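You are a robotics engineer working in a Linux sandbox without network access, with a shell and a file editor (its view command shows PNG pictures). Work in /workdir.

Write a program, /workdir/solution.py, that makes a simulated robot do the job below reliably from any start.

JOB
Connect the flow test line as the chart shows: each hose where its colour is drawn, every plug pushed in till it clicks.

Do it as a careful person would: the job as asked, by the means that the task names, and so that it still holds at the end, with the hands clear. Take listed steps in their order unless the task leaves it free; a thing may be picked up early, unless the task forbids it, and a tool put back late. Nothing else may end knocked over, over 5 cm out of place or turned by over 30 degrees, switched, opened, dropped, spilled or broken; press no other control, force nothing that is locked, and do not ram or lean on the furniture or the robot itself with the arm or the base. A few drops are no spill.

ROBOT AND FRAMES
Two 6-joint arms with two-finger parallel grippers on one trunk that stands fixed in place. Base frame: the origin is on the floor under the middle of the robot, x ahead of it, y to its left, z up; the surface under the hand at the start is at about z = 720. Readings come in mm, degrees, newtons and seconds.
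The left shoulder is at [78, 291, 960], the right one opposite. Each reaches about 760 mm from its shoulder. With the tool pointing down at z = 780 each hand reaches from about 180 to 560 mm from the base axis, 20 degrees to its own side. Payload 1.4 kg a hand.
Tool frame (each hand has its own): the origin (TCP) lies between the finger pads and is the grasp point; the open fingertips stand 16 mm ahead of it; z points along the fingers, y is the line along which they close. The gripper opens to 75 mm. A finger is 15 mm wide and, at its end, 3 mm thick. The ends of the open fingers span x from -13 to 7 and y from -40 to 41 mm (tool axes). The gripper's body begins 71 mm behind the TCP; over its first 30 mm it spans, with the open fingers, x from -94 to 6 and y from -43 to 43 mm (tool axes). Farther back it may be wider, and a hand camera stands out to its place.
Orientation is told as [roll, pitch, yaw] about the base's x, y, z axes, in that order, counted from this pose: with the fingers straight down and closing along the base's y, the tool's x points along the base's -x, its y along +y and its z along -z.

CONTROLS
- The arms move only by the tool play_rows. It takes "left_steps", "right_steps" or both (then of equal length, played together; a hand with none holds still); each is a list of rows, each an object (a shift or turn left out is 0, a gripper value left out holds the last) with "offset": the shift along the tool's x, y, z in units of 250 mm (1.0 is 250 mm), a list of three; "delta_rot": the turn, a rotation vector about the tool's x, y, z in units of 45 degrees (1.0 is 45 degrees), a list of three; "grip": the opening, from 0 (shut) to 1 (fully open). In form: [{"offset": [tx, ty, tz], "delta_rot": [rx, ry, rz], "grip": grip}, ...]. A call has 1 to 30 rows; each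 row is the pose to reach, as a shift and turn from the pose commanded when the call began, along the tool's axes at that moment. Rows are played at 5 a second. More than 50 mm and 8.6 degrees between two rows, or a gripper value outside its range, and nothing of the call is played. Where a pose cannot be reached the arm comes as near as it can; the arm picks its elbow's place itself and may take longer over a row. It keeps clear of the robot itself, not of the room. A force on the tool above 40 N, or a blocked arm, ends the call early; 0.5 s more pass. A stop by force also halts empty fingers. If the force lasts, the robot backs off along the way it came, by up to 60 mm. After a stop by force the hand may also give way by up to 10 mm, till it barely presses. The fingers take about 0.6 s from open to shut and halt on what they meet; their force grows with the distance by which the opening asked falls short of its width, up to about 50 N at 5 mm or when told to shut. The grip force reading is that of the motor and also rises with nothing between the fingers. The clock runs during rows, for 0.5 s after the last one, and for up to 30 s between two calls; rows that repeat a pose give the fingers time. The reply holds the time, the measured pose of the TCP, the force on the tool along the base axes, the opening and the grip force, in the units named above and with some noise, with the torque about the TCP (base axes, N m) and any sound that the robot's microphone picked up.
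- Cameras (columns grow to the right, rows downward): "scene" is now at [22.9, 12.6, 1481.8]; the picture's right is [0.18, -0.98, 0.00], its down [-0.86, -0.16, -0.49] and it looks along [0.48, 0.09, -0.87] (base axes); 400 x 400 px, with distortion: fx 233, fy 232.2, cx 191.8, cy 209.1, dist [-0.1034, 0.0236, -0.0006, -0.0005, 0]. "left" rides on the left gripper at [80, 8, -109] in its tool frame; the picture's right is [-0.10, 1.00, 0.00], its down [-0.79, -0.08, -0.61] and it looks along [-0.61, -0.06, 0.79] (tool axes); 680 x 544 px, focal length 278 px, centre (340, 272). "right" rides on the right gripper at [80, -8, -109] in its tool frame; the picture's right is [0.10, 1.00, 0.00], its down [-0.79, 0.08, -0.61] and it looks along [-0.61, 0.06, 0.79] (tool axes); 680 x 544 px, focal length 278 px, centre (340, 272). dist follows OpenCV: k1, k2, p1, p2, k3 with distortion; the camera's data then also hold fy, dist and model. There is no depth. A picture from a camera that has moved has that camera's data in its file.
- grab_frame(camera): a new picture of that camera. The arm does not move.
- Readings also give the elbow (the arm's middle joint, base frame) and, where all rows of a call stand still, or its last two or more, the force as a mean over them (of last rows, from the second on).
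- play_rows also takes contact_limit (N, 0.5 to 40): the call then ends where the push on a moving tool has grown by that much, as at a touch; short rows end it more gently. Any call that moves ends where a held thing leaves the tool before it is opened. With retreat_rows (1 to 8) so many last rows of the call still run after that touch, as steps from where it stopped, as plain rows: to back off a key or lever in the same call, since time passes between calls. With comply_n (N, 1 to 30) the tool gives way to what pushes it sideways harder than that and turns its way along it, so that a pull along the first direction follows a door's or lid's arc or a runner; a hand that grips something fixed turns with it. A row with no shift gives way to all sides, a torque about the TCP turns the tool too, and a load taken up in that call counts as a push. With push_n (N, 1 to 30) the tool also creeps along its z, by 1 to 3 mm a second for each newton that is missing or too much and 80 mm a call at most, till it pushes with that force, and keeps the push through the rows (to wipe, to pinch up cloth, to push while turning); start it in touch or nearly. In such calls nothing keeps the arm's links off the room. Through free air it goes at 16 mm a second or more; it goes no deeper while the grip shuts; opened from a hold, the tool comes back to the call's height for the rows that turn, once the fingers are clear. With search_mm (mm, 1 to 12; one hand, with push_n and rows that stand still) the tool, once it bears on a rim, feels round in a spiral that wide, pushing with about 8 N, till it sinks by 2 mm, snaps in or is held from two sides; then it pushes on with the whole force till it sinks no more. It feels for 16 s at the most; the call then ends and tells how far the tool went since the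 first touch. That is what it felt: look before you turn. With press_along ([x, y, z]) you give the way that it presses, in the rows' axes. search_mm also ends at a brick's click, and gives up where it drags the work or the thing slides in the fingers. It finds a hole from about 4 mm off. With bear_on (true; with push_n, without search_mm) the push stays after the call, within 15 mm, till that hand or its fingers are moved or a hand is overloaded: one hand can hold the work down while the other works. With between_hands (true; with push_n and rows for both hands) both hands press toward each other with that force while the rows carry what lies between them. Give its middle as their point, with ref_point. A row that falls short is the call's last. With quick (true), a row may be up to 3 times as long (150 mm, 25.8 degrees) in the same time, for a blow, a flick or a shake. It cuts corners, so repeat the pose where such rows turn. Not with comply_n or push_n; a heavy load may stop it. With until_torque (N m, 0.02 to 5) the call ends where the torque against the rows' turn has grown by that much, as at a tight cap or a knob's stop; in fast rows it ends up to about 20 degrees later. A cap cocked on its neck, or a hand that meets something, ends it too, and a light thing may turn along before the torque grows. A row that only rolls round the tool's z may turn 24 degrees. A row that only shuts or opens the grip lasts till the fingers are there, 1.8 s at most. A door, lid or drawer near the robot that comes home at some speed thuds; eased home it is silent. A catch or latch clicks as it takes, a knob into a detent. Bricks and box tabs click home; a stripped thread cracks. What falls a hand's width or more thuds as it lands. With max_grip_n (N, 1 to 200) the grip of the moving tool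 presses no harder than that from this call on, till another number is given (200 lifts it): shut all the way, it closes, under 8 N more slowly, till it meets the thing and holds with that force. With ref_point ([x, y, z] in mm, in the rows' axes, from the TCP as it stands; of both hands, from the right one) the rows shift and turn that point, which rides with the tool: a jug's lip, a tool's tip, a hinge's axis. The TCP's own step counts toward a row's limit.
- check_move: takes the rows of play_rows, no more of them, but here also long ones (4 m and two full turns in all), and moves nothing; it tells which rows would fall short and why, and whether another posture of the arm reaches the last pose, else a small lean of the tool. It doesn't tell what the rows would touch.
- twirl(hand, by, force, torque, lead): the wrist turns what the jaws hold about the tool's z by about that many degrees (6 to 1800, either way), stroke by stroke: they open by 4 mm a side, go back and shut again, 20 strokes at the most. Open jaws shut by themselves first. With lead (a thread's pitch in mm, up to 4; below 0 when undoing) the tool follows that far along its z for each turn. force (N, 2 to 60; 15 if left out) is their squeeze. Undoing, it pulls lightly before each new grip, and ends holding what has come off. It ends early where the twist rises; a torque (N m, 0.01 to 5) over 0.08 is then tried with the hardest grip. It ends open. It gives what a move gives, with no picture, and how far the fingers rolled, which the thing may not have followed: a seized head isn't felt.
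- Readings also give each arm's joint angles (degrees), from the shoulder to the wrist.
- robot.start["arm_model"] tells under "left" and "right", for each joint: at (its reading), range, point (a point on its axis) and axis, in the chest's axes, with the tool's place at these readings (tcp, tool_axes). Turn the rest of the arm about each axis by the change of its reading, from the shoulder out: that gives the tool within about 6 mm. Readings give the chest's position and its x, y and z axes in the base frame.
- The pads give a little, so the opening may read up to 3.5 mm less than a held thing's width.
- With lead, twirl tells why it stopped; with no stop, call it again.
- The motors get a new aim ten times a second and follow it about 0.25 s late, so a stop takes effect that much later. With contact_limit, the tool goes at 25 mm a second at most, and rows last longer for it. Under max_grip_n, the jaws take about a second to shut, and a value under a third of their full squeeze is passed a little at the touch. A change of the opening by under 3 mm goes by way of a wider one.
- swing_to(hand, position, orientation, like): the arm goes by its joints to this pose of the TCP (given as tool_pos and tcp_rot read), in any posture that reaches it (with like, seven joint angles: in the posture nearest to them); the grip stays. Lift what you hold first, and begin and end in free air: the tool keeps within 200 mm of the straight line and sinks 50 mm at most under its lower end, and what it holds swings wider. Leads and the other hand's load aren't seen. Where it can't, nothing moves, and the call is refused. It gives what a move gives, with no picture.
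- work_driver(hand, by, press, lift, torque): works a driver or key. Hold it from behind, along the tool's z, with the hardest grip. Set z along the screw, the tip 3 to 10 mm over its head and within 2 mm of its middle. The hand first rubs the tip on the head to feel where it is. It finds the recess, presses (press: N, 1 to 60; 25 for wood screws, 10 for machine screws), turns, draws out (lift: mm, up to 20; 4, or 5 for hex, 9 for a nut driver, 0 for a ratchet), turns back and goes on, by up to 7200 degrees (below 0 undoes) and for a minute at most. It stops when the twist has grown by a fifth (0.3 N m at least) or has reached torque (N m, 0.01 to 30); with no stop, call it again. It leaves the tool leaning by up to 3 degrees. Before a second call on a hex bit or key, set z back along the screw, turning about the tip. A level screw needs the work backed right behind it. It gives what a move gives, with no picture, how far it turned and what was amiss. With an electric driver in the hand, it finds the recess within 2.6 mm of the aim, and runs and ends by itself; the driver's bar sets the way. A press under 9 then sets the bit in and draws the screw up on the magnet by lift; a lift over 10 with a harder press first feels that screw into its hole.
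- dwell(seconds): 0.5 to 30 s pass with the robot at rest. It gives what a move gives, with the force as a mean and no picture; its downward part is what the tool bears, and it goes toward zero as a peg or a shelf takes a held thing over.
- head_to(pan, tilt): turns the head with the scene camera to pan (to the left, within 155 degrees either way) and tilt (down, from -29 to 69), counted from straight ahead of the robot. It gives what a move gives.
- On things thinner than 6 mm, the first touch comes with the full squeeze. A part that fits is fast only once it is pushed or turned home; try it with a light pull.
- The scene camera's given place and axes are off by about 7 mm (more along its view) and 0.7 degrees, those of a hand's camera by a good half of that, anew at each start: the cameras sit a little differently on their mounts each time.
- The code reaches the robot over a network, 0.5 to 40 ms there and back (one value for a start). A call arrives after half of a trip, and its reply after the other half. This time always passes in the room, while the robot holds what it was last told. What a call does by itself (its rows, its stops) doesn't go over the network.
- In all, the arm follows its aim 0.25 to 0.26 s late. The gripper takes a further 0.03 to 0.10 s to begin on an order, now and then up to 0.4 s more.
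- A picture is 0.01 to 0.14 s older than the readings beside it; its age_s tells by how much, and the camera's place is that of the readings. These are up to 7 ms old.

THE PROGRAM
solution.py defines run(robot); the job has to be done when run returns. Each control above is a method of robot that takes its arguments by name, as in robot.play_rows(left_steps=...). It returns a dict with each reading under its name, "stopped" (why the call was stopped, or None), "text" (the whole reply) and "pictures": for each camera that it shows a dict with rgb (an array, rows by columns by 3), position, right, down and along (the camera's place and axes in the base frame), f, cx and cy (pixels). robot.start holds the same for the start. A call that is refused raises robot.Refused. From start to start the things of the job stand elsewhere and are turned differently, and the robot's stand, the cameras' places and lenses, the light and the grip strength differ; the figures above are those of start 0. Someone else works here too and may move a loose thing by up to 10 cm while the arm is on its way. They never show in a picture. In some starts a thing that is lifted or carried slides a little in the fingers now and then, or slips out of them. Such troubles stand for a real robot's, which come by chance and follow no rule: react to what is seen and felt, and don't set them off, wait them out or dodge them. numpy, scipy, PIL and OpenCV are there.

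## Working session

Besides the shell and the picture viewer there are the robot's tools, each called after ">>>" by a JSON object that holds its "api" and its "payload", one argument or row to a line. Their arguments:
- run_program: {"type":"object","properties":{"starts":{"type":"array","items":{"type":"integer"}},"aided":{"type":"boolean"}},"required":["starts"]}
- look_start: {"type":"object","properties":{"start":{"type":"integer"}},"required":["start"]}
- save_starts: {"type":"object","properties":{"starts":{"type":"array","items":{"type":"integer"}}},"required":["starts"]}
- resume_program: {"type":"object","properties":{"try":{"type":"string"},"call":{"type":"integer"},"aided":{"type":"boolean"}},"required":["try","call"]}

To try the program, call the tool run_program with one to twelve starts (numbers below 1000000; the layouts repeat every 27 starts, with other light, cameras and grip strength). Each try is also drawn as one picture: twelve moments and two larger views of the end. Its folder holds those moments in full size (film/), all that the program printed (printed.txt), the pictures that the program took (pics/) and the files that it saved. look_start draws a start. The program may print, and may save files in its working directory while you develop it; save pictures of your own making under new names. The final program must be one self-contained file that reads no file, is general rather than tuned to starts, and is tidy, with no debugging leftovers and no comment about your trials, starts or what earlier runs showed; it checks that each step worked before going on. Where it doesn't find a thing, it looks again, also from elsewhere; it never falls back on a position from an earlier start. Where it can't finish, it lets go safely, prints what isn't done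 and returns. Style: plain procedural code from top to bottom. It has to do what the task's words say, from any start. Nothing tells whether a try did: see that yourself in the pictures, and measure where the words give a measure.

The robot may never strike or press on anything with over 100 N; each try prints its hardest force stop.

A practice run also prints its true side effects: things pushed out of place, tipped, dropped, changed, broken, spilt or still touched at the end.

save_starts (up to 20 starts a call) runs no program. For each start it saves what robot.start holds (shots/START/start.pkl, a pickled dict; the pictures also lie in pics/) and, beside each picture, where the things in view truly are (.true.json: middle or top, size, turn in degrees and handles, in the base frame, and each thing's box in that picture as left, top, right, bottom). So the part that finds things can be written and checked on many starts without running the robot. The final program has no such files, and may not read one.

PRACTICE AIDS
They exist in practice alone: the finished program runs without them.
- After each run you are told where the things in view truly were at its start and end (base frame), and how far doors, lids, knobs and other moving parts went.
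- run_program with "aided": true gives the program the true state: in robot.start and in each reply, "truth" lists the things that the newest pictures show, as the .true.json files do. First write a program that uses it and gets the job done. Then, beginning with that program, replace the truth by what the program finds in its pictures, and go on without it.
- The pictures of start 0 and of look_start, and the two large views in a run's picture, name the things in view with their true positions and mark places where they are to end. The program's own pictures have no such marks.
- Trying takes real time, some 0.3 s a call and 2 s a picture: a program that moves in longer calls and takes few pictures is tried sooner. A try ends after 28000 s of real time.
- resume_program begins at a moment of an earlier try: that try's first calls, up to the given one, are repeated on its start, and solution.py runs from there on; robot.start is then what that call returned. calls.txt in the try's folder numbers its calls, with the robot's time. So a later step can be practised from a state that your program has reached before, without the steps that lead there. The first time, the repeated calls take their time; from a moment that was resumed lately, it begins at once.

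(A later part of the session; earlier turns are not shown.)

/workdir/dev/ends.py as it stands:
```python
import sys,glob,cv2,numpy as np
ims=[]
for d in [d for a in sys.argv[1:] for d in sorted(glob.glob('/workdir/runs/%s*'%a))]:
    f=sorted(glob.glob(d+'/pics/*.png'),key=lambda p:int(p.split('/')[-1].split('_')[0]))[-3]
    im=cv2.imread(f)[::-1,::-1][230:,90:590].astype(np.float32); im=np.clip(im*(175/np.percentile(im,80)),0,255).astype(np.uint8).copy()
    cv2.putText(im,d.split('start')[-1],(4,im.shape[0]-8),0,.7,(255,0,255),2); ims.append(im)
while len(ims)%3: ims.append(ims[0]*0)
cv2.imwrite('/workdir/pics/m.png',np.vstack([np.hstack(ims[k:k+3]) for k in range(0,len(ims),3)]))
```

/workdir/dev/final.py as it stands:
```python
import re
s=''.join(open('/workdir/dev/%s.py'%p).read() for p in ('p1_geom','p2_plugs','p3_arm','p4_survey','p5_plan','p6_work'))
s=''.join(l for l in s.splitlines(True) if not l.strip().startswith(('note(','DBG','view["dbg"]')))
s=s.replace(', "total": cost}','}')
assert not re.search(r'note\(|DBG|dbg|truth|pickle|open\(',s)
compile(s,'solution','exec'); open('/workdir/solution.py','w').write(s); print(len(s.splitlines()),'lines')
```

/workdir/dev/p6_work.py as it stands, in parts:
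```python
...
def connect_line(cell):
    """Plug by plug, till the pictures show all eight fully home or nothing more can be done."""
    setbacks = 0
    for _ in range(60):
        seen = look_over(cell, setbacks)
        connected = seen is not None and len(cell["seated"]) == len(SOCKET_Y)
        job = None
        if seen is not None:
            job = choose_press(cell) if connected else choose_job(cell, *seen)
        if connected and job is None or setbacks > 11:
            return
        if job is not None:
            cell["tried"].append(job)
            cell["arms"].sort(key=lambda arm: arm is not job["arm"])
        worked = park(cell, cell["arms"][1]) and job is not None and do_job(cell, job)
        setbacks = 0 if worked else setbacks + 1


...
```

View /workdir/pics/m.png

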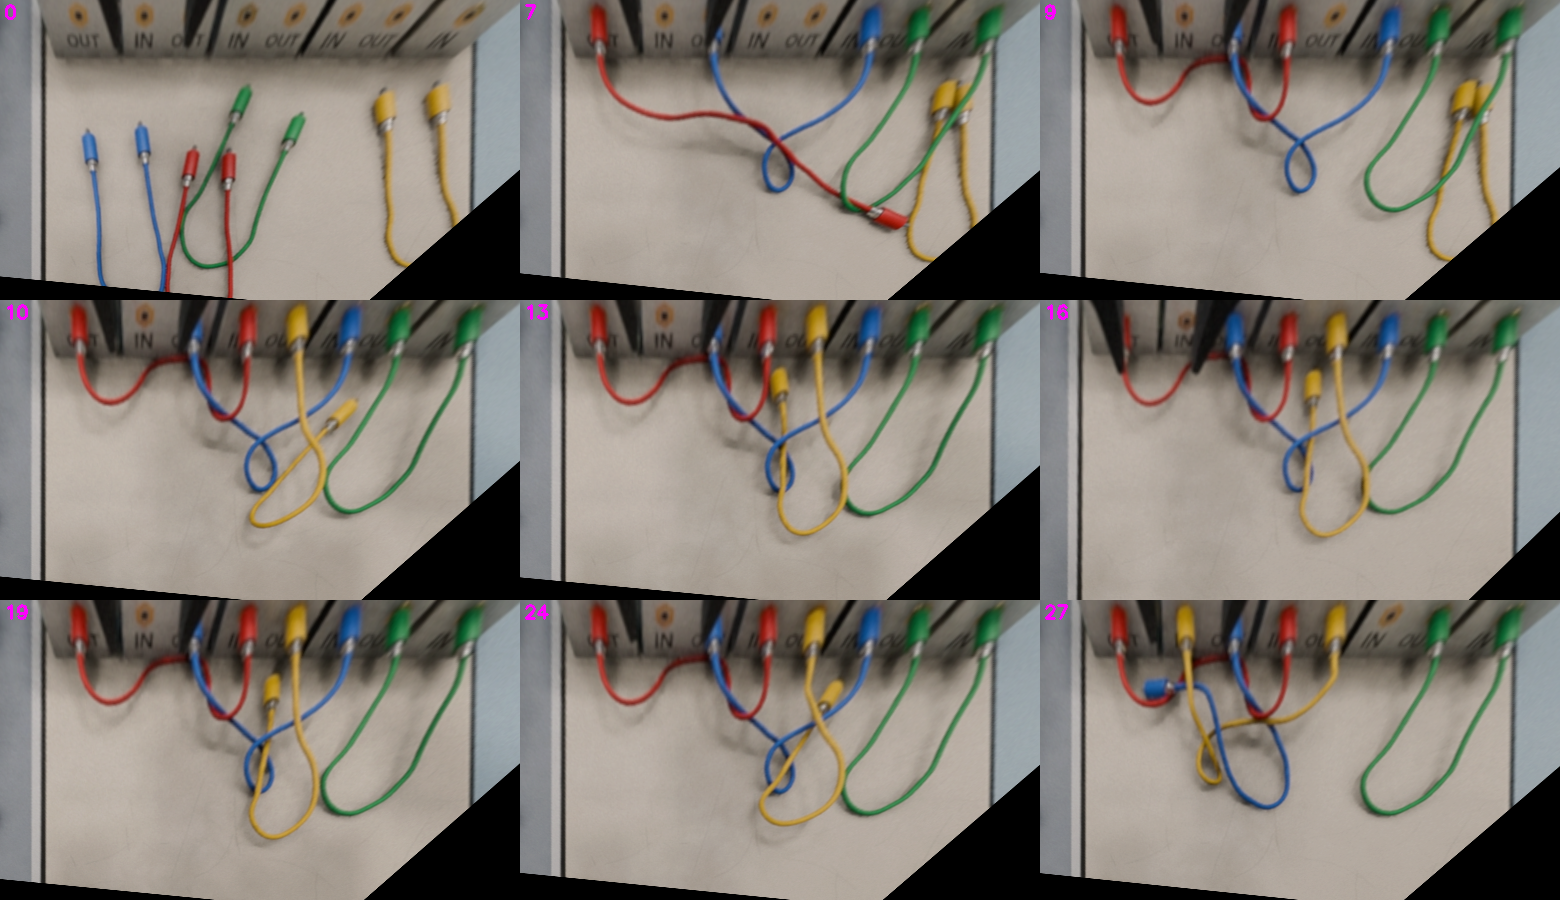

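```bash
cd /workdir && sed -i 's/    for _ in range(60):/    for _ in range(80):/' dev/p6_work.py && python3 dev/final.py && awk 'length>120' solution.py; grep -n -i -E 'truth|pickle|debug|note\(|start [0-9]|trial|import ' solution.py; cp solution.py dev/final_024.py; python3 - <<'E'
import ast,re
s=open('/workdir/solution.py').read(); t=ast.parse(s)
names=[n.name for n in t.body if isinstance(n,ast.FunctionDef)]+[x.id for n in t.body if isinstance(n,ast.Assign) for x in n.targets]
print('unused:',[n for n in names if len(re.findall(r'\b%s\b'%n,s))<2], 'dupes:',{n for n in names if names.count(n)>1})
E
sed -n '/^def do_job/,$p' solution.py
```

```text
1400 lines
7:import itertools
9:import cv2
10:import numpy as np
11:from scipy import ndimage
12:from scipy.spatial import cKDTree
13:from scipy.spatial.transform import Rotation
unused: [] dupes: set()
def do_job(cell, job):
    """Carry out a job and let go. True if it worked."""
    held = pick_up(cell, job)
    worked = held is not None and (job["task"] == "press" or carry_over(cell, job, held))
    if worked and job["socket"] in cell["seated"]:
        worked = push(cell, job["arm"], job["socket"], [2, 4, *stroke(PUSHES[1]), 0], 1)
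        if worked:
            cell["pressed again"].add(job["socket"])
    elif worked and job["socket"] is not None:
        worked = plug_in(cell, job, held)
        if worked:
            cell["seated"].add(job["socket"])
    let_go(cell, job["arm"], None if worked or job["task"] == "draw" else held)
    return worked


def connect_line(cell):
    """Plug by plug, till the pictures show all eight fully home or nothing more can be done."""
    setbacks = 0
    for _ in range(80):
        seen = look_over(cell, setbacks)
        connected = seen is not None and len(cell["seated"]) == len(SOCKET_Y)
        job = None
        if seen is not None:
            job = choose_press(cell) if connected else choose_job(cell, *seen)
        if connected and job is None or setbacks > 11:
            return
        if job is not None:
            cell["tried"].append(job)
            cell["arms"].sort(key=lambda arm: arm is not job["arm"])
        worked = park(cell, cell["arms"][1]) and job is not None and do_job(cell, job)
        setbacks = 0 if worked else setbacks + 1


def run(robot):
    arms = [new_arm(robot.start, hand) for hand in HANDS]
    cell = {"robot": robot, "arms": arms, "chart": None, "seated": set(), "proud": set(), "pressed again": set(),
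            "tried": [], "clicked": False, "popped": False}
    for arm in arms:
        reset_aim(cell, arm)
    park(cell, arms[0])
    found = survey(cell, arms[1])
    park(cell, arms[1])
    if found and survey(cell, arms[0]):
        cell["chart"] = find_chart(cell)
    if cell["chart"]:
        for arm in arms:
            set_gap(cell, arm, 25)
        connect_line(cell)
    for arm in arms:
        park(cell, arm)
    if not cell["chart"]:
        print("Not done: the instruments or their chart were not found, so no hose is connected.")
    for socket, colour in enumerate(cell["chart"] or ()):
        if socket not in cell["seated"]:
            print(f"Not done: the {colour} plug is not seated in socket {socket + 1} from the left.")
```

>>> {"api": "run_program", "payload": {
  "starts": [5408,5409,5410,5411,5412,5413,5414,5415]
}}

```text
start 5408: the program ran to its end; ended at 508 s after 383 calls; force stops 0; side effects: none; picture: runs/024_start5408/film.png
truly, at the start (base frame, mm): red hose middle [314.0, 108.0, 724.0]; red hose plug middle [405.0, 157.0, 727.0], turned -78.0 degrees; red hose plug middle [417.0, 102.0, 727.0], turned -78.0 degrees; yellow hose middle [311.0, -77.0, 724.0]; yellow hose plug middle [411.0, -49.0, 727.0], turned -90.0 degrees; yellow hose plug middle [411.0, -105.0, 727.0], turned -90.0 degrees; blue hose middle [321.0, 258.0, 724.0]; blue hose plug middle [426.0, 264.0, 727.0], turned -102.0 degrees; blue hose plug middle [414.0, 210.0, 727.0], turned -102.0 degrees; green hose middle [366.0, -1.0, 724.0]; green hose plug middle [458.0, 48.0, 727.0], turned -78.0 degrees; green hose plug middle [470.0, -7.0, 727.0], turned -78.0 degrees; valve knob middle [345.0, 365.0, 730.0], turned -90.0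 degrees; rotameter head middle [435.0, 390.0, 737.0], turned -90.0 degrees; guard sleeve middle [545.0, 380.0, 785.0], turned -90.0 degrees; poppet middle [525.0, -285.0, 731.0], turned -90.0 degrees
truly, at the end (base frame, mm): red hose middle [408.0, 176.0, 741.0]; red hose plug middle [501.0, 254.0, 760.0], turned -87.0 degrees; red hose plug middle [502.0, 100.0, 760.0], turned -92.0 degrees; yellow hose middle [421.0, 125.0, 755.0]; yellow hose plug middle [502.0, 55.0, 760.0], turned -91.0 degrees; yellow hose plug middle [501.0, 193.0, 761.0], turned -87.0 degrees; blue hose middle [407.0, 74.0, 745.0]; blue hose plug middle [502.0, 150.0, 760.0], turned -90.0 degrees; blue hose plug middle [502.0, 4.0, 760.0], turned -91.0 degrees; green hose middle [410.0, -71.0, 743.0]; green hose plug middle [501.0, -104.0, 760.0], turned -94.0 degrees; green hose plug middle [501.0, -41.0, 759.0], turned -88.0 degrees; valve knob middle [345.0, 365.0, 730.0], turned -90.0 degrees; seal hood middle [345.0, 520.0, 730.0], turned -90.0 degrees; rotameter head middle [435.0, 390.0, 737.0], turned -90.0 degrees; guard sleeve middle [545.0, 380.0, 785.0], turned -90.0 degrees

start 5409: the program ran to its end; ended at 529 s after 400 calls; force stops 0; side effects: none; picture: runs/024_start5409/film.png
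truly, at the start (base frame, mm): red hose middle [315.0, 149.0, 724.0]; red hose plug middle [419.0, 154.0, 727.0], turned -103.0 degrees; red hose plug middle [406.0, 99.0, 727.0], turned -103.0 degrees; yellow hose middle [312.0, -61.0, 724.0]; yellow hose plug middle [416.0, -58.0, 727.0], turned -104.0 degrees; yellow hose plug middle [403.0, -112.0, 727.0], turned -104.0 degrees; blue hose middle [255.0, 257.0, 724.0]; blue hose plug middle [358.0, 239.0, 727.0], turned -116.0 degrees; blue hose plug middle [334.0, 188.0, 727.0], turned -115.0 degrees; green hose middle [288.0, 32.0, 724.0]; green hose plug middle [393.0, 40.0, 727.0], turned -101.0 degrees; green hose plug middle [382.0, -15.0, 727.0], turned -101.0 degrees; rotameter head middle [385.0, 390.0, 737.0], turned -90.0 degrees; valve knob middle [295.0, 365.0, 730.0], turned -90.0 degrees; guard sleeve middle [495.0, 380.0, 785.0], turned -90.0 degrees; seal hood middle [295.0, 520.0, 730.0], turned -90.0 degrees
truly, at the end (base frame, mm): red hose middle [358.0, 171.0, 745.0]; red hose plug middle [451.0, 254.0, 759.0], turned -88.0 degrees; red hose plug middle [452.0, 99.0, 760.0], turned -91.0 degrees; yellow hose middle [371.0, 122.0, 744.0]; yellow hose plug middle [451.0, 57.0, 759.0], turned -96.0 degrees; yellow hose plug middle [452.0, 193.0, 760.0], turned -89.0 degrees; blue hose middle [364.0, 90.0, 758.0]; blue hose plug middle [452.0, 4.0, 760.0], turned -92.0 degrees; blue hose plug middle [452.0, 150.0, 759.0], turned -90.0 degrees; green hose middle [360.0, -74.0, 747.0]; green hose plug middle [451.0, -105.0, 761.0], turned -91.0 degrees; green hose plug middle [452.0, -40.0, 760.0], turned -90.0 degrees; rotameter head middle [385.0, 390.0, 737.0], turned -90.0 degrees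; valve knob middle [295.0, 365.0, 730.0], turned -90.0 degrees; seal hood middle [295.0, 520.0, 730.0], turned -90.0 degrees; guard sleeve middle [495.0, 380.0, 785.0], turned -90.0 degrees

start 5410: the program ran to its end; ended at 436 s after 329 calls; force stops 0; side effects: none; picture: runs/024_start5410/film.png
truly, at the start (base frame, mm): red hose middle [326.0, 135.0, 724.0]; red hose plug middle [422.0, 169.0, 727.0], turned -95.0 degrees; red hose plug middle [417.0, 114.0, 727.0], turned -95.0 degrees; yellow hose middle [272.0, -8.0, 724.0]; yellow hose plug middle [378.0, 16.0, 727.0], turned -90.0 degrees; yellow hose plug middle [367.0, -43.0, 728.0], turned -93.0 degrees; blue hose middle [252.0, 193.0, 723.0]; blue hose plug middle [356.0, 185.0, 727.0], turned -110.0 degrees; blue hose plug middle [336.0, 132.0, 728.0], turned -110.0 degrees; green hose middle [367.0, -53.0, 724.0]; green hose plug middle [466.0, -20.0, 727.0], turned -88.0 degrees; green hose plug middle [469.0, -76.0, 727.0], turned -87.0 degrees; valve knob middle [345.0, 365.0, 730.0], turned -90.0 degrees; rotameter head middle [435.0, 390.0, 737.0], turned -90.0 degrees; guard sleeve middle [545.0, 380.0, 785.0], turned -90.0 degrees; seal hood middle [345.0, 520.0, 730.0], turned -90.0 degrees
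truly, at the end (base frame, mm): red hose middle [411.0, 172.0, 747.0]; red hose plug middle [502.0, 254.0, 760.0], turned -87.0 degrees; red hose plug middle [502.0, 99.0, 760.0], turned -92.0 degrees; yellow hose middle [419.0, 118.0, 755.0]; yellow hose plug middle [502.0, 55.0, 760.0], turned -91.0 degrees; yellow hose plug middle [502.0, 193.0, 760.0], turned -89.0 degrees; blue hose middle [407.0, 80.0, 741.0]; blue hose plug middle [502.0, 150.0, 759.0], turned -90.0 degrees; blue hose plug middle [502.0, 4.0, 760.0], turned -91.0 degrees; green hose middle [403.0, -71.0, 741.0]; green hose plug middle [502.0, -40.0, 759.0], turned -91.0 degrees; green hose plug middle [501.0, -105.0, 759.0], turned -91.0 degrees; valve knob middle [345.0, 365.0, 730.0], turned -90.0 degrees; rotameter head middle [435.0, 390.0, 737.0], turned -90.0 degrees; seal hood middle [345.0, 520.0, 730.0], turned -90.0 degrees; guard sleeve middle [545.0, 380.0, 785.0], turned -90.0 degrees

start 5411: the program ran to its end; ended at 530 s after 407 calls; force stops 0; side effects: none; picture: runs/024_start5411/film.png
truly, at the start (base frame, mm): red hose middle [264.0, 25.0, 724.0]; red hose plug middle [348.0, 87.0, 727.0], turned -69.0 degrees; red hose plug middle [368.0, 35.0, 727.0], turned -69.0 degrees; yellow hose middle [236.0, -140.0, 724.0]; yellow hose plug middle [325.0, -86.0, 728.0], turned -74.0 degrees; yellow hose plug middle [342.0, -141.0, 727.0], turned -76.0 degrees; blue hose middle [267.0, 157.0, 724.0]; blue hose plug middle [368.0, 184.0, 727.0], turned -91.0 degrees; blue hose plug middle [367.0, 128.0, 727.0], turned -91.0 degrees; green hose middle [320.0, -76.0, 724.0]; green hose plug middle [421.0, -51.0, 727.0], turned -92.0 degrees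; green hose plug middle [419.0, -107.0, 727.0], turned -92.0 degrees; valve knob middle [295.0, 315.0, 730.0], turned -90.0 degrees; rotameter head middle [385.0, 340.0, 737.0], turned -90.0 degrees; guard sleeve middle [495.0, 330.0, 785.0], turned -90.0 degrees; seal hood middle [295.0, 470.0, 730.0], turned -90.0 degrees
truly, at the end (base frame, mm): red hose middle [358.0, 124.0, 742.0]; red hose plug middle [451.0, 204.0, 759.0], turned -87.0 degrees; red hose plug middle [452.0, 49.0, 760.0], turned -91.0 degrees; yellow hose middle [378.0, 90.0, 750.0]; yellow hose plug middle [451.0, 144.0, 761.0], turned -83.0 degrees; yellow hose plug middle [451.0, 6.0, 760.0], turned -94.0 degrees; blue hose middle [373.0, 30.0, 746.0]; blue hose plug middle [451.0, -45.0, 759.0], turned -92.0 degrees; green hose middle [359.0, -119.0, 748.0]; green hose plug middle [451.0, -154.0, 760.0], turned -94.0 degrees; green hose plug middle [451.0, -91.0, 760.0], turned -86.0 degrees; seal hood middle [295.0, 470.0, 730.0], turned -90.0 degrees; rotameter head middle [385.0, 340.0, 737.0], turned -90.0 degrees; valve knob middle [295.0, 315.0, 730.0], turned -90.0 degrees; float rest middle [300.0, 545.0, 732.0], turned -90.0 degrees; guard sleeve middle [495.0, 330.0, 785.0], turned -90.0 degrees

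start 5412: the program ran to its end; ended at 502 s after 380 calls; force stops 0; side effects: none; picture: runs/024_start5412/film.png
truly, at the start (base frame, mm): red hose middle [299.0, 7.0, 724.0]; red hose plug middle [393.0, 52.0, 727.0], turned -80.0 degrees; red hose plug middle [403.0, -3.0, 727.0], turned -80.0 degrees; yellow hose middle [286.0, -216.0, 724.0]; yellow hose plug middle [366.0, -150.0, 727.0], turned -66.0 degrees; yellow hose plug middle [389.0, -201.0, 727.0], turned -66.0 degrees; blue hose middle [367.0, 152.0, 724.0]; blue hose plug middle [471.0, 158.0, 727.0], turned -102.0 degrees; blue hose plug middle [459.0, 103.0, 727.0], turned -102.0 degrees; green hose middle [299.0, -77.0, 724.0]; green hose plug middle [398.0, -43.0, 727.0], turned -86.0 degrees; green hose plug middle [401.0, -99.0, 727.0], turned -86.0 degrees; seal hood middle [345.0, 420.0, 730.0], turned -90.0 degrees; float rest middle [350.0, 495.0, 732.0], turned -90.0 degrees; rotameter foot middle [460.0, 496.0, 745.0], turned -90.0 degrees; valve knob middle [345.0, 265.0, 730.0], turned -90.0 degrees
truly, at the end (base frame, mm): red hose middle [408.0, 78.0, 746.0]; red hose plug middle [502.0, 155.0, 760.0], turned -90.0 degrees; red hose plug middle [502.0, -1.0, 760.0], turned -91.0 degrees; yellow hose middle [421.0, 23.0, 749.0]; yellow hose plug middle [502.0, -45.0, 760.0], turned -92.0 degrees; yellow hose plug middle [502.0, 93.0, 760.0], turned -89.0 degrees; blue hose middle [422.0, -20.0, 745.0]; blue hose plug middle [502.0, -96.0, 760.0], turned -92.0 degrees; blue hose plug middle [502.0, 49.0, 760.0], turned -89.0 degrees; green hose middle [410.0, -179.0, 745.0]; green hose plug middle [501.0, -205.0, 760.0], turned -91.0 degrees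; green hose plug middle [502.0, -140.0, 760.0], turned -90.0 degrees; seal hood middle [345.0, 420.0, 730.0], turned -90.0 degrees; valve knob middle [345.0, 265.0, 730.0], turned -90.0 degrees; rotameter head middle [435.0, 290.0, 737.0], turned -90.0 degrees; rotameter foot middle [460.0, 496.0, 745.0], turned -90.0 degrees

start 5413: the program ran to its end; ended at 542 s after 418 calls; force stops 0; side effects: none; picture: runs/024_start5413/film.png
truly, at the start (base frame, mm): red hose middle [255.0, 68.0, 724.0]; red hose plug middle [352.0, 105.0, 727.0], turned -85.0 degrees; red hose plug middle [357.0, 49.0, 727.0], turned -85.0 degrees; yellow hose middle [285.0, -146.0, 724.0]; yellow hose plug middle [383.0, -111.0, 727.0], turned -86.0 degrees; yellow hose plug middle [388.0, -167.0, 727.0], turned -86.0 degrees; blue hose middle [264.0, 162.0, 724.0]; blue hose plug middle [354.0, 216.0, 727.0], turned -75.0 degrees; blue hose plug middle [368.0, 162.0, 727.0], turned -75.0 degrees; green hose middle [301.0, -10.0, 724.0]; green hose plug middle [405.0, 1.0, 727.0], turned -100.0 degrees; green hose plug middle [395.0, -54.0, 727.0], turned -99.0 degrees; valve knob middle [295.0, 315.0, 730.0], turned -90.0 degrees; rotameter head middle [385.0, 340.0, 737.0], turned -90.0 degrees; guard sleeve middle [495.0, 330.0, 785.0], turned -90.0 degrees; poppet middle [475.0, -335.0, 731.0], turned -90.0 degrees
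truly, at the end (base frame, mm): red hose middle [358.0, 123.0, 746.0]; red hose plug middle [452.0, 205.0, 760.0], turned -89.0 degrees; red hose plug middle [452.0, 49.0, 759.0], turned -90.0 degrees; yellow hose middle [371.0, 71.0, 744.0]; yellow hose plug middle [451.0, 7.0, 759.0], turned -96.0 degrees; yellow hose plug middle [452.0, 143.0, 760.0], turned -88.0 degrees; blue hose middle [365.0, 40.0, 758.0]; blue hose plug middle [452.0, -46.0, 760.0], turned -92.0 degrees; blue hose plug middle [452.0, 100.0, 760.0], turned -91.0 degrees; green hose middle [360.0, -125.0, 746.0]; green hose plug middle [451.0, -155.0, 760.0], turned -91.0 degrees; green hose plug middle [451.0, -91.0, 759.0], turned -89.0 degrees; seal hood middle [295.0, 470.0, 730.0], turned -90.0 degrees; valve knob middle [295.0, 315.0, 730.0], turned -90.0 degrees; rotameter head middle [385.0, 340.0, 737.0], turned -90.0 degrees; float rest middle [300.0, 545.0, 732.0], turned -90.0 degrees

start 5414: the program ran to its end; ended at 580 s after 445 calls; force stops 0; side effects: none; picture: runs/024_start5414/film.png
truly, at the start (base frame, mm): red hose middle [336.0, 33.0, 724.0]; red hose plug middle [439.0, 50.0, 727.0], turned -97.0 degrees; red hose plug middle [433.0, -6.0, 727.0], turned -97.0 degrees; yellow hose middle [312.0, -224.0, 724.0]; yellow hose plug middle [403.0, -173.0, 727.0], turned -76.0 degrees; yellow hose plug middle [417.0, -227.0, 727.0], turned -76.0 degrees; blue hose middle [283.0, 121.0, 724.0]; blue hose plug middle [379.0, 160.0, 727.0], turned -83.0 degrees; blue hose plug middle [386.0, 105.0, 727.0], turned -83.0 degrees; green hose middle [338.0, -77.0, 724.0]; green hose plug middle [437.0, -45.0, 727.0], turned -88.0 degrees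; green hose plug middle [440.0, -101.0, 727.0], turned -88.0 degrees; valve knob middle [345.0, 265.0, 730.0], turned -90.0 degrees; rotameter head middle [435.0, 290.0, 737.0], turned -90.0 degrees; guard sleeve middle [545.0, 280.0, 785.0], turned -90.0 degrees; seal hood middle [345.0, 420.0, 730.0], turned -90.0 degrees
truly, at the end (base frame, mm): red hose middle [408.0, 78.0, 743.0]; red hose plug middle [502.0, 154.0, 760.0], turned -89.0 degrees; red hose plug middle [501.0, 0.0, 759.0], turned -93.0 degrees; yellow hose middle [406.0, 32.0, 740.0]; yellow hose plug middle [502.0, 94.0, 760.0], turned -89.0 degrees; yellow hose plug middle [501.0, -43.0, 759.0], turned -96.0 degrees; blue hose middle [406.0, -26.0, 746.0]; blue hose plug middle [502.0, 50.0, 759.0], turned -89.0 degrees; blue hose plug middle [502.0, -96.0, 759.0], turned -90.0 degrees; green hose middle [410.0, -176.0, 744.0]; green hose plug middle [501.0, -205.0, 760.0], turned -91.0 degrees; green hose plug middle [501.0, -141.0, 759.0], turned -89.0 degrees; seal hood middle [345.0, 420.0, 730.0], turned -90.0 degrees; float rest middle [350.0, 495.0, 732.0], turned -90.0 degrees; valve knob middle [345.0, 265.0, 730.0], turned -90.0 degrees; rotameter head middle [435.0, 290.0, 737.0], turned -90.0 degrees

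start 5415: the program ran to its end; ended at 624 s after 470 calls; force stops 0; side effects: none; picture: runs/024_start5415/film.png
truly, at the start (base frame, mm): red hose middle [303.0, 141.0, 724.0]; red hose plug middle [397.0, 187.0, 727.0], turned -80.0 degrees; red hose plug middle [406.0, 132.0, 727.0], turned -80.0 degrees; yellow hose middle [289.0, -22.0, 724.0]; yellow hose plug middle [392.0, -4.0, 727.0], turned -95.0 degrees; yellow hose plug middle [387.0, -59.0, 727.0], turned -95.0 degrees; blue hose middle [350.0, 253.0, 724.0]; blue hose plug middle [436.0, 313.0, 727.0], turned -70.0 degrees; blue hose plug middle [454.0, 261.0, 727.0], turned -70.0 degrees; green hose middle [372.0, 65.0, 724.0]; green hose plug middle [474.0, 89.0, 727.0], turned -92.0 degrees; green hose plug middle [471.0, 33.0, 727.0], turned -92.0 degrees; valve knob middle [345.0, 415.0, 730.0], turned -90.0 degrees; rotameter head middle [435.0, 440.0, 737.0], turned -90.0 degrees; guard sleeve middle [545.0, 430.0, 785.0], turned -90.0 degrees; poppet middle [525.0, -235.0, 731.0], turned -90.0 degrees
truly, at the end (base frame, mm): red hose middle [407.0, 229.0, 746.0]; red hose plug middle [502.0, 305.0, 760.0], turned -89.0 degrees; red hose plug middle [502.0, 149.0, 759.0], turned -92.0 degrees; yellow hose middle [421.0, 172.0, 748.0]; yellow hose plug middle [502.0, 105.0, 760.0], turned -91.0 degrees; yellow hose plug middle [501.0, 243.0, 760.0], turned -87.0 degrees; blue hose middle [423.0, 130.0, 747.0]; blue hose plug middle [502.0, 55.0, 760.0], turned -92.0 degrees; blue hose plug middle [502.0, 199.0, 760.0], turned -88.0 degrees; green hose middle [410.0, -22.0, 745.0]; green hose plug middle [502.0, -55.0, 760.0], turned -91.0 degrees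; green hose plug middle [502.0, 10.0, 760.0], turned -89.0 degrees; valve knob middle [345.0, 415.0, 730.0], turned -90.0 degrees; rotameter head middle [435.0, 440.0, 737.0], turned -90.0 degrees; seal hood middle [345.0, 570.0, 730.0], turned -90.0 degrees; guard sleeve middle [545.0, 430.0, 785.0], turned -90.0 degrees
```

```bash
cd /workdir && cat runs/024_*/printed.txt; python3 dev/ends.py 024; grep -c swing_to runs/024_*/calls.txt
```

```text
runs/024_start5408/calls.txt:3
runs/024_start5409/calls.txt:2
runs/024_start5410/calls.txt:2
runs/024_start5411/calls.txt:2
runs/024_start5412/calls.txt:3
runs/024_start5413/calls.txt:2
runs/024_start5414/calls.txt:4
runs/024_start5415/calls.txt:10
```

View /workdir/pics/m.png

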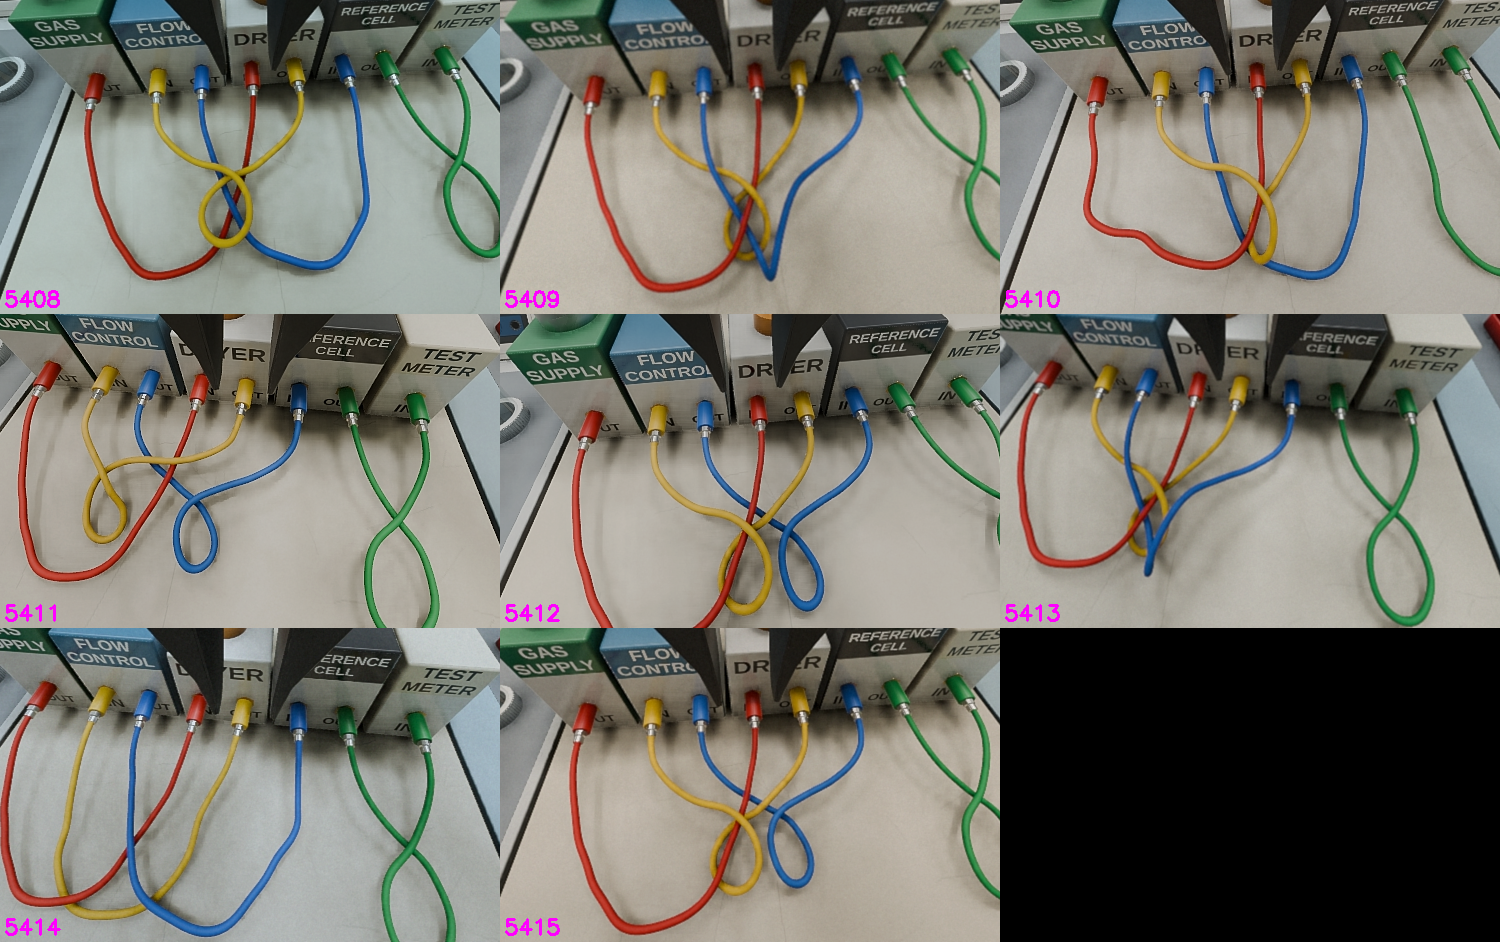

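>>> {"api": "run_program", "payload": {
  "starts": [5416,5417,5418,5419,5420,5421,5424,5426]
}}

```text
start 5416: the program ran to its end; ended at 760 s after 563 calls; force stops 0; side effects: none; picture: runs/025_start5416/film.png
truly, at the start (base frame, mm): red hose middle [245.0, 133.0, 726.0]; red hose plug middle [346.0, 144.0, 728.0], turned -101.0 degrees; red hose plug middle [343.0, 104.0, 728.0], turned -92.0 degrees; yellow hose middle [309.0, -101.0, 724.0]; yellow hose plug middle [405.0, -60.0, 727.0], turned -82.0 degrees; yellow hose plug middle [413.0, -116.0, 727.0], turned -82.0 degrees; blue hose middle [267.0, 209.0, 724.0]; blue hose plug middle [363.0, 250.0, 727.0], turned -82.0 degrees; blue hose plug middle [370.0, 195.0, 727.0], turned -82.0 degrees; green hose middle [304.0, 105.0, 724.0]; green hose plug middle [411.0, 92.0, 727.0], turned -113.0 degrees; green hose plug middle [382.0, 36.0, 727.0], turned -113.0 degrees; valve knob middle [295.0, 365.0, 730.0], turned -90.0 degrees; rotameter head middle [385.0, 390.0, 737.0], turned -90.0 degrees; guard sleeve middle [495.0, 380.0, 785.0], turned -90.0 degrees; seal hood middle [295.0, 520.0, 730.0], turned -90.0 degrees
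truly, at the end (base frame, mm): red hose middle [364.0, 171.0, 777.0]; red hose plug middle [452.0, 99.0, 759.0], turned 88.0 degrees; red hose plug middle [451.0, 255.0, 759.0], turned -91.0 degrees; yellow hose middle [365.0, 94.0, 765.0]; yellow hose plug middle [452.0, 55.0, 760.0], turned -89.0 degrees; yellow hose plug middle [451.0, 193.0, 759.0], turned -103.0 degrees; blue hose middle [374.0, 75.0, 744.0]; blue hose plug middle [451.0, 5.0, 760.0], turned -93.0 degrees; blue hose plug middle [451.0, 149.0, 759.0], turned -86.0 degrees; green hose middle [368.0, -28.0, 756.0]; green hose plug middle [451.0, -40.0, 759.0], turned -91.0 degrees; green hose plug middle [451.0, -104.0, 759.0], turned -93.0 degrees; rotameter head middle [385.0, 390.0, 737.0], turned -90.0 degrees; valve knob middle [295.0, 365.0, 730.0], turned -90.0 degrees; seal hood middle [295.0, 520.0, 730.0], turned -90.0 degrees; guard sleeve middle [495.0, 380.0, 785.0], turned -90.0 degrees

start 5417: the program ran to its end; ended at 505 s after 386 calls; force stops 0; side effects: none; picture: runs/025_start5417/film.png
truly, at the start (base frame, mm): red hose middle [344.0, 40.0, 724.0]; red hose plug middle [447.0, 49.0, 727.0], turned -97.0 degrees; red hose plug middle [440.0, 20.0, 727.0], turned -87.0 degrees; yellow hose middle [355.0, -153.0, 724.0]; yellow hose plug middle [460.0, -149.0, 727.0], turned -103.0 degrees; yellow hose plug middle [446.0, -204.0, 727.0], turned -103.0 degrees; blue hose middle [318.0, 127.0, 724.0]; blue hose plug middle [420.0, 149.0, 727.0], turned -94.0 degrees; blue hose plug middle [416.0, 93.0, 727.0], turned -94.0 degrees; green hose middle [360.0, -54.0, 724.0]; green hose plug middle [460.0, -55.0, 727.0], turned -108.0 degrees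; green hose plug middle [455.0, -105.0, 727.0], turned -105.0 degrees; valve knob middle [345.0, 265.0, 730.0], turned -90.0 degrees; rotameter head middle [435.0, 290.0, 737.0], turned -90.0 degrees; guard sleeve middle [545.0, 280.0, 785.0], turned -90.0 degrees; poppet middle [525.0, -385.0, 731.0], turned -90.0 degrees
truly, at the end (base frame, mm): red hose middle [407.0, 72.0, 746.0]; red hose plug middle [501.0, 154.0, 759.0], turned -87.0 degrees; red hose plug middle [502.0, -1.0, 760.0], turned -90.0 degrees; yellow hose middle [421.0, 24.0, 744.0]; yellow hose plug middle [501.0, -43.0, 759.0], turned -97.0 degrees; yellow hose plug middle [502.0, 93.0, 760.0], turned -89.0 degrees; blue hose middle [414.0, -9.0, 759.0]; blue hose plug middle [502.0, -95.0, 760.0], turned -92.0 degrees; blue hose plug middle [502.0, 50.0, 760.0], turned -91.0 degrees; green hose middle [410.0, -175.0, 746.0]; green hose plug middle [501.0, -205.0, 760.0], turned -91.0 degrees; green hose plug middle [501.0, -141.0, 759.0], turned -89.0 degrees; seal hood middle [345.0, 420.0, 730.0], turned -90.0 degrees; valve knob middle [345.0, 265.0, 730.0], turned -90.0 degrees; rotameter head middle [435.0, 290.0, 737.0], turned -90.0 degrees; rotameter foot middle [460.0, 496.0, 745.0], turned -90.0 degrees

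start 5418: the program ran to its end; ended at 667 s after 500 calls; force stops 0; side effects: none; picture: runs/025_start5418/film.png
truly, at the start (base frame, mm): red hose middle [268.0, 149.0, 724.0]; red hose plug middle [372.0, 152.0, 727.0], turned -104.0 degrees; red hose plug middle [359.0, 98.0, 727.0], turned -104.0 degrees; yellow hose middle [234.0, -107.0, 724.0]; yellow hose plug middle [331.0, -69.0, 727.0], turned -84.0 degrees; yellow hose plug middle [337.0, -124.0, 727.0], turned -84.0 degrees; blue hose middle [318.0, 239.0, 724.0]; blue hose plug middle [419.0, 263.0, 727.0], turned -92.0 degrees; blue hose plug middle [417.0, 207.0, 727.0], turned -92.0 degrees; green hose middle [312.0, 11.0, 724.0]; green hose plug middle [417.0, 18.0, 727.0], turned -102.0 degrees; green hose plug middle [405.0, -37.0, 727.0], turned -102.0 degrees; valve knob middle [295.0, 365.0, 730.0], turned -90.0 degrees; rotameter head middle [385.0, 390.0, 737.0], turned -90.0 degrees; guard sleeve middle [495.0, 380.0, 785.0], turned -90.0 degrees; seal hood middle [295.0, 520.0, 730.0], turned -90.0 degrees
truly, at the end (base frame, mm): red hose middle [357.0, 174.0, 745.0]; red hose plug middle [452.0, 254.0, 760.0], turned -87.0 degrees; red hose plug middle [451.0, 100.0, 759.0], turned -92.0 degrees; yellow hose middle [356.0, 122.0, 744.0]; yellow hose plug middle [452.0, 193.0, 760.0], turned -87.0 degrees; yellow hose plug middle [452.0, 55.0, 760.0], turned -90.0 degrees; blue hose middle [373.0, 77.0, 743.0]; blue hose plug middle [452.0, 5.0, 760.0], turned -93.0 degrees; blue hose plug middle [452.0, 149.0, 759.0], turned -89.0 degrees; green hose middle [360.0, -76.0, 746.0]; green hose plug middle [452.0, -105.0, 760.0], turned -90.0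 degrees; green hose plug middle [452.0, -40.0, 760.0], turned -89.0 degrees; rotameter head middle [385.0, 390.0, 737.0], turned -90.0 degrees; valve knob middle [295.0, 365.0, 730.0], turned -90.0 degrees; guard sleeve middle [495.0, 380.0, 785.0], turned -90.0 degrees; seal hood middle [295.0, 520.0, 730.0], turned -90.0 degrees

start 5419: the program ran to its end; ended at 721 s after 558 calls; force stops 0; side effects: none; picture: runs/025_start5419/film.png
truly, at the start (base frame, mm): red hose middle [336.0, 28.0, 725.0]; red hose plug middle [431.0, 84.0, 727.0], turned -75.0 degrees; red hose plug middle [439.0, 0.0, 727.0], turned -88.0 degrees; yellow hose middle [349.0, -76.0, 724.0]; yellow hose plug middle [449.0, -106.0, 727.0], turned -122.0 degrees; yellow hose plug middle [419.0, -154.0, 727.0], turned -123.0 degrees; blue hose middle [395.0, 233.0, 724.0]; blue hose plug middle [495.0, 205.0, 727.0], turned -121.0 degrees; blue hose plug middle [467.0, 158.0, 727.0], turned -121.0 degrees; green hose middle [293.0, -33.0, 726.0]; green hose plug middle [386.0, 24.0, 727.0], turned -73.0 degrees; green hose plug middle [396.0, -48.0, 728.0], turned -80.0 degrees; valve knob middle [345.0, 315.0, 730.0], turned -90.0 degrees; rotameter head middle [435.0, 340.0, 737.0], turned -90.0 degrees; guard sleeve middle [545.0, 330.0, 785.0], turned -90.0 degrees; poppet middle [525.0, -335.0, 731.0], turned -90.0 degrees
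truly, at the end (base frame, mm): red hose middle [424.0, 136.0, 751.0]; red hose plug middle [501.0, 50.0, 760.0], turned -93.0 degrees; red hose plug middle [502.0, 204.0, 760.0], turned -89.0 degrees; yellow hose middle [421.0, 73.0, 747.0]; yellow hose plug middle [501.0, 6.0, 759.0], turned -93.0 degrees; yellow hose plug middle [502.0, 143.0, 760.0], turned -88.0 degrees; blue hose middle [422.0, 29.0, 742.0]; blue hose plug middle [502.0, -46.0, 759.0], turned -92.0 degrees; blue hose plug middle [501.0, 99.0, 759.0], turned -87.0 degrees; green hose middle [403.0, -129.0, 751.0]; green hose plug middle [502.0, -155.0, 759.0], turned 90.0 degrees; green hose plug middle [502.0, -91.0, 760.0], turned 92.0 degrees; seal hood middle [345.0, 470.0, 730.0], turned -90.0 degrees; valve knob middle [345.0, 315.0, 730.0], turned -90.0 degrees; rotameter head middle [435.0, 340.0, 737.0], turned -90.0 degrees; rotameter foot middle [460.0, 546.0, 745.0], turned -90.0 degrees

start 5420: the program ran to its end; ended at 481 s after 373 calls; force stops 0; side effects: none; picture: runs/025_start5420/film.png
truly, at the start (base frame, mm): red hose middle [298.0, -6.0, 724.0]; red hose plug middle [401.0, 11.0, 727.0], turned -96.0 degrees; red hose plug middle [395.0, -45.0, 727.0], turned -97.0 degrees; yellow hose middle [340.0, -204.0, 724.0]; yellow hose plug middle [444.0, -215.0, 727.0], turned -112.0 degrees; yellow hose plug middle [423.0, -267.0, 727.0], turned -112.0 degrees; blue hose middle [388.0, 101.0, 724.0]; blue hose plug middle [492.0, 88.0, 727.0], turned -113.0 degrees; blue hose plug middle [470.0, 36.0, 727.0], turned -113.0 degrees; green hose middle [302.0, -87.0, 724.0]; green hose plug middle [407.0, -85.0, 727.0], turned -103.0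 degrees; green hose plug middle [392.0, -139.0, 727.0], turned -104.0 degrees; valve knob middle [345.0, 215.0, 730.0], turned -90.0 degrees; rotameter head middle [435.0, 240.0, 737.0], turned -90.0 degrees; guard sleeve middle [545.0, 230.0, 785.0], turned -90.0 degrees; seal hood middle [345.0, 370.0, 730.0], turned -90.0 degrees
truly, at the end (base frame, mm): red hose middle [408.0, 27.0, 744.0]; red hose plug middle [501.0, 105.0, 759.0], turned -89.0 degrees; red hose plug middle [502.0, -51.0, 759.0], turned -90.0 degrees; yellow hose middle [421.0, -28.0, 747.0]; yellow hose plug middle [501.0, -94.0, 759.0], turned -92.0 degrees; yellow hose plug middle [501.0, 43.0, 759.0], turned -88.0 degrees; blue hose middle [422.0, -71.0, 743.0]; blue hose plug middle [502.0, -145.0, 759.0], turned -92.0 degrees; blue hose plug middle [501.0, -1.0, 759.0], turned -87.0 degrees; green hose middle [411.0, -227.0, 741.0]; green hose plug middle [501.0, -255.0, 759.0], turned -91.0 degrees; green hose plug middle [501.0, -190.0, 759.0], turned -89.0 degrees; seal hood middle [345.0, 370.0, 730.0], turned -90.0 degrees; float rest middle [350.0, 445.0, 732.0], turned -90.0 degrees; rotameter foot middle [460.0, 446.0, 745.0], turned -90.0 degrees; valve knob middle [345.0, 215.0, 730.0], turned -90.0 degrees

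start 5421: the program ran to its end; ended at 545 s after 416 calls; force stops 0; side effects: none; picture: runs/025_start5421/film.png
truly, at the start (base frame, mm): red hose middle [292.0, -61.0, 724.0]; red hose plug middle [379.0, -2.0, 727.0], turned -72.0 degrees; red hose plug middle [396.0, -55.0, 727.0], turned -71.0 degrees; yellow hose middle [231.0, -277.0, 725.0]; yellow hose plug middle [301.0, -200.0, 727.0], turned -58.0 degrees; yellow hose plug middle [332.0, -248.0, 728.0], turned -60.0 degrees; blue hose middle [273.0, 86.0, 724.0]; blue hose plug middle [377.0, 102.0, 727.0], turned -97.0 degrees; blue hose plug middle [370.0, 47.0, 727.0], turned -97.0 degrees; green hose middle [323.0, -248.0, 724.0]; green hose plug middle [395.0, -172.0, 727.0], turned -59.0 degrees; green hose plug middle [424.0, -220.0, 727.0], turned -59.0 degrees; valve knob middle [295.0, 215.0, 730.0], turned -90.0 degrees; rotameter head middle [385.0, 240.0, 737.0], turned -90.0 degrees; poppet middle [475.0, -435.0, 731.0], turned -90.0 degrees; guard sleeve middle [495.0, 230.0, 785.0], turned -90.0 degrees
truly, at the end (base frame, mm): red hose middle [357.0, 30.0, 743.0]; red hose plug middle [451.0, 104.0, 759.0], turned -89.0 degrees; red hose plug middle [451.0, -50.0, 760.0], turned -94.0 degrees; yellow hose middle [355.0, -27.0, 745.0]; yellow hose plug middle [452.0, 44.0, 760.0], turned -91.0 degrees; yellow hose plug middle [451.0, -95.0, 760.0], turned -90.0 degrees; blue hose middle [369.0, -66.0, 742.0]; blue hose plug middle [451.0, -145.0, 759.0], turned -94.0 degrees; blue hose plug middle [452.0, -1.0, 759.0], turned -89.0 degrees; green hose middle [353.0, -224.0, 741.0]; green hose plug middle [451.0, -190.0, 759.0], turned -90.0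 degrees; green hose plug middle [452.0, -255.0, 760.0], turned -90.0 degrees; seal hood middle [295.0, 370.0, 730.0], turned -90.0 degrees; float rest middle [300.0, 445.0, 732.0], turned -90.0 degrees; rotameter foot middle [410.0, 446.0, 745.0], turned -90.0 degrees; poppet middle [475.0, -435.0, 731.0], turned -90.0 degrees

start 5424: the program ran to its end; ended at 596 s after 452 calls; force stops 0; side effects: none; picture: runs/025_start5424/film.png
truly, at the start (base frame, mm): red hose middle [297.0, 138.0, 724.0]; red hose plug middle [400.0, 156.0, 727.0], turned -95.0 degrees; red hose plug middle [394.0, 101.0, 727.0], turned -96.0 degrees; yellow hose middle [258.0, -83.0, 724.0]; yellow hose plug middle [362.0, -69.0, 727.0], turned -98.0 degrees; yellow hose plug middle [354.0, -124.0, 727.0], turned -98.0 degrees; blue hose middle [210.0, 146.0, 725.0]; blue hose plug middle [308.0, 182.0, 727.0], turned -85.0 degrees; blue hose plug middle [312.0, 126.0, 728.0], turned -87.0 degrees; green hose middle [250.0, 30.0, 724.0]; green hose plug middle [354.0, 38.0, 727.0], turned -101.0 degrees; green hose plug middle [343.0, -17.0, 727.0], turned -101.0 degrees; valve knob middle [295.0, 365.0, 730.0], turned -90.0 degrees; rotameter head middle [385.0, 390.0, 737.0], turned -90.0 degrees; guard sleeve middle [495.0, 380.0, 785.0], turned -90.0 degrees; seal hood middle [295.0, 520.0, 730.0], turned -90.0 degrees
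truly, at the end (base frame, mm): red hose middle [359.0, 177.0, 739.0]; red hose plug middle [451.0, 255.0, 759.0], turned -89.0 degrees; red hose plug middle [451.0, 99.0, 759.0], turned -91.0 degrees; yellow hose middle [371.0, 124.0, 751.0]; yellow hose plug middle [452.0, 55.0, 760.0], turned -91.0 degrees; yellow hose plug middle [451.0, 193.0, 760.0], turned -88.0 degrees; blue hose middle [373.0, 76.0, 746.0]; blue hose plug middle [451.0, 5.0, 759.0], turned -93.0 degrees; blue hose plug middle [451.0, 149.0, 759.0], turned -88.0 degrees; green hose middle [372.0, -47.0, 746.0]; green hose plug middle [452.0, -105.0, 760.0], turned -91.0 degrees; green hose plug middle [451.0, -40.0, 761.0], turned -89.0 degrees; rotameter head middle [385.0, 390.0, 737.0], turned -90.0 degrees; valve knob middle [295.0, 365.0, 730.0], turned -90.0 degrees; guard sleeve middle [495.0, 380.0, 785.0], turned -90.0 degrees; seal hood middle [295.0, 520.0, 730.0], turned -90.0 degrees

start 5426: the program ran to its end; ended at 701 s after 532 calls; force stops 0; side effects: none; picture: runs/025_start5426/film.png
truly, at the start (base frame, mm): red hose middle [301.0, 150.0, 724.0]; red hose plug middle [405.0, 143.0, 727.0], turned -109.0 degrees; red hose plug middle [387.0, 91.0, 727.0], turned -109.0 degrees; yellow hose middle [247.0, -39.0, 724.0]; yellow hose plug middle [347.0, -71.0, 727.0], turned -123.0 degrees; yellow hose plug middle [316.0, -118.0, 727.0], turned -123.0 degrees; blue hose middle [321.0, 250.0, 724.0]; blue hose plug middle [425.0, 264.0, 727.0], turned -98.0 degrees; blue hose plug middle [417.0, 209.0, 727.0], turned -98.0 degrees; green hose middle [301.0, 52.0, 724.0]; green hose plug middle [405.0, 39.0, 727.0], turned -112.0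 degrees; green hose plug middle [384.0, -12.0, 727.0], turned -112.0 degrees; valve knob middle [295.0, 365.0, 730.0], turned -90.0 degrees; rotameter head middle [385.0, 390.0, 737.0], turned -90.0 degrees; guard sleeve middle [495.0, 380.0, 785.0], turned -90.0 degrees; seal hood middle [295.0, 520.0, 730.0], turned -90.0 degrees
truly, at the end (base frame, mm): red hose middle [357.0, 176.0, 743.0]; red hose plug middle [451.0, 254.0, 760.0], turned -86.0 degrees; red hose plug middle [451.0, 100.0, 759.0], turned -92.0 degrees; yellow hose middle [355.0, 122.0, 746.0]; yellow hose plug middle [452.0, 194.0, 760.0], turned -90.0 degrees; yellow hose plug middle [451.0, 54.0, 760.0], turned -89.0 degrees; blue hose middle [367.0, 78.0, 745.0]; blue hose plug middle [452.0, 5.0, 760.0], turned -93.0 degrees; blue hose plug middle [451.0, 149.0, 760.0], turned -86.0 degrees; green hose middle [360.0, -76.0, 745.0]; green hose plug middle [452.0, -105.0, 760.0], turned -91.0 degrees; green hose plug middle [452.0, -40.0, 760.0], turned -89.0 degrees; valve knob middle [295.0, 365.0, 730.0], turned -90.0 degrees; rotameter head middle [385.0, 390.0, 737.0], turned -90.0 degrees; seal hood middle [295.0, 520.0, 730.0], turned -90.0 degrees; guard sleeve middle [495.0, 380.0, 785.0], turned -90.0 degrees
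```

```bash
cd /workdir && cat runs/025_*/printed.txt; python3 dev/ends.py 025; cmp solution.py dev/final_024.py && echo same file; python3 - <<'E'
import glob,json,cv2,numpy as np
for d in sorted(glob.glob('runs/02[45]_*')):
    fs=sorted(glob.glob(d+'/pics/*t.json'),key=lambda p:int(p.split('/')[-1].split('_')[0]))[2:]
    J=[json.load(open(f)) for f in fs]; hi=[j['position'][2]>955 for j in J]
    ks=[k for k in range(len(fs)-2) if all(hi[k:k+3]) and (k+3==len(fs) or not hi[k+3])]
    print(d[-4:],'pick-ups',len(ks)-1,'aim resets',open(d+'/calls.txt').read().count('swing_to')-2)
    if d.endswith('5416'):
        ims=[]
        for k in ks:
            im=cv2.imread(fs[k][:-4]+'png')[::-1,::-1][230:,60:620].astype(np.float32); im=np.clip(im*(175/np.percentile(im,80)),0,255).astype(np.uint8)
            im=cv2.resize(im,None,fx=.66,fy=.66,interpolation=cv2.INTER_AREA); cv2.putText(im,str(len(ims)),(4,200),0,.6,(255,0,255),2); ims.append(im)
        while len(ims)%4: ims.append(ims[0]*0)
        cv2.imwrite('pics/c.png',np.vstack([np.hstack(ims[k:k+4]) for k in range(0,len(ims),4)]))
E
```

```text
same file
5408 pick-ups 13 aim resets 1
5409 pick-ups 14 aim resets 0
5410 pick-ups 10 aim resets 0
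5411 pick-ups 13 aim resets 0
5412 pick-ups 13 aim resets 1
5413 pick-ups 14 aim resets 0
5414 pick-ups 17 aim resets 2
5415 pick-ups 13 aim resets 8
5416 pick-ups 22 aim resets 2
5417 pick-ups 13 aim resets 0
5418 pick-ups 20 aim resets 1
5419 pick-ups 23 aim resets 0
5420 pick-ups 12 aim resets 1
5421 pick-ups 15 aim resets 1
5424 pick-ups 16 aim resets 0
5426 pick-ups 22 aim resets 3
```

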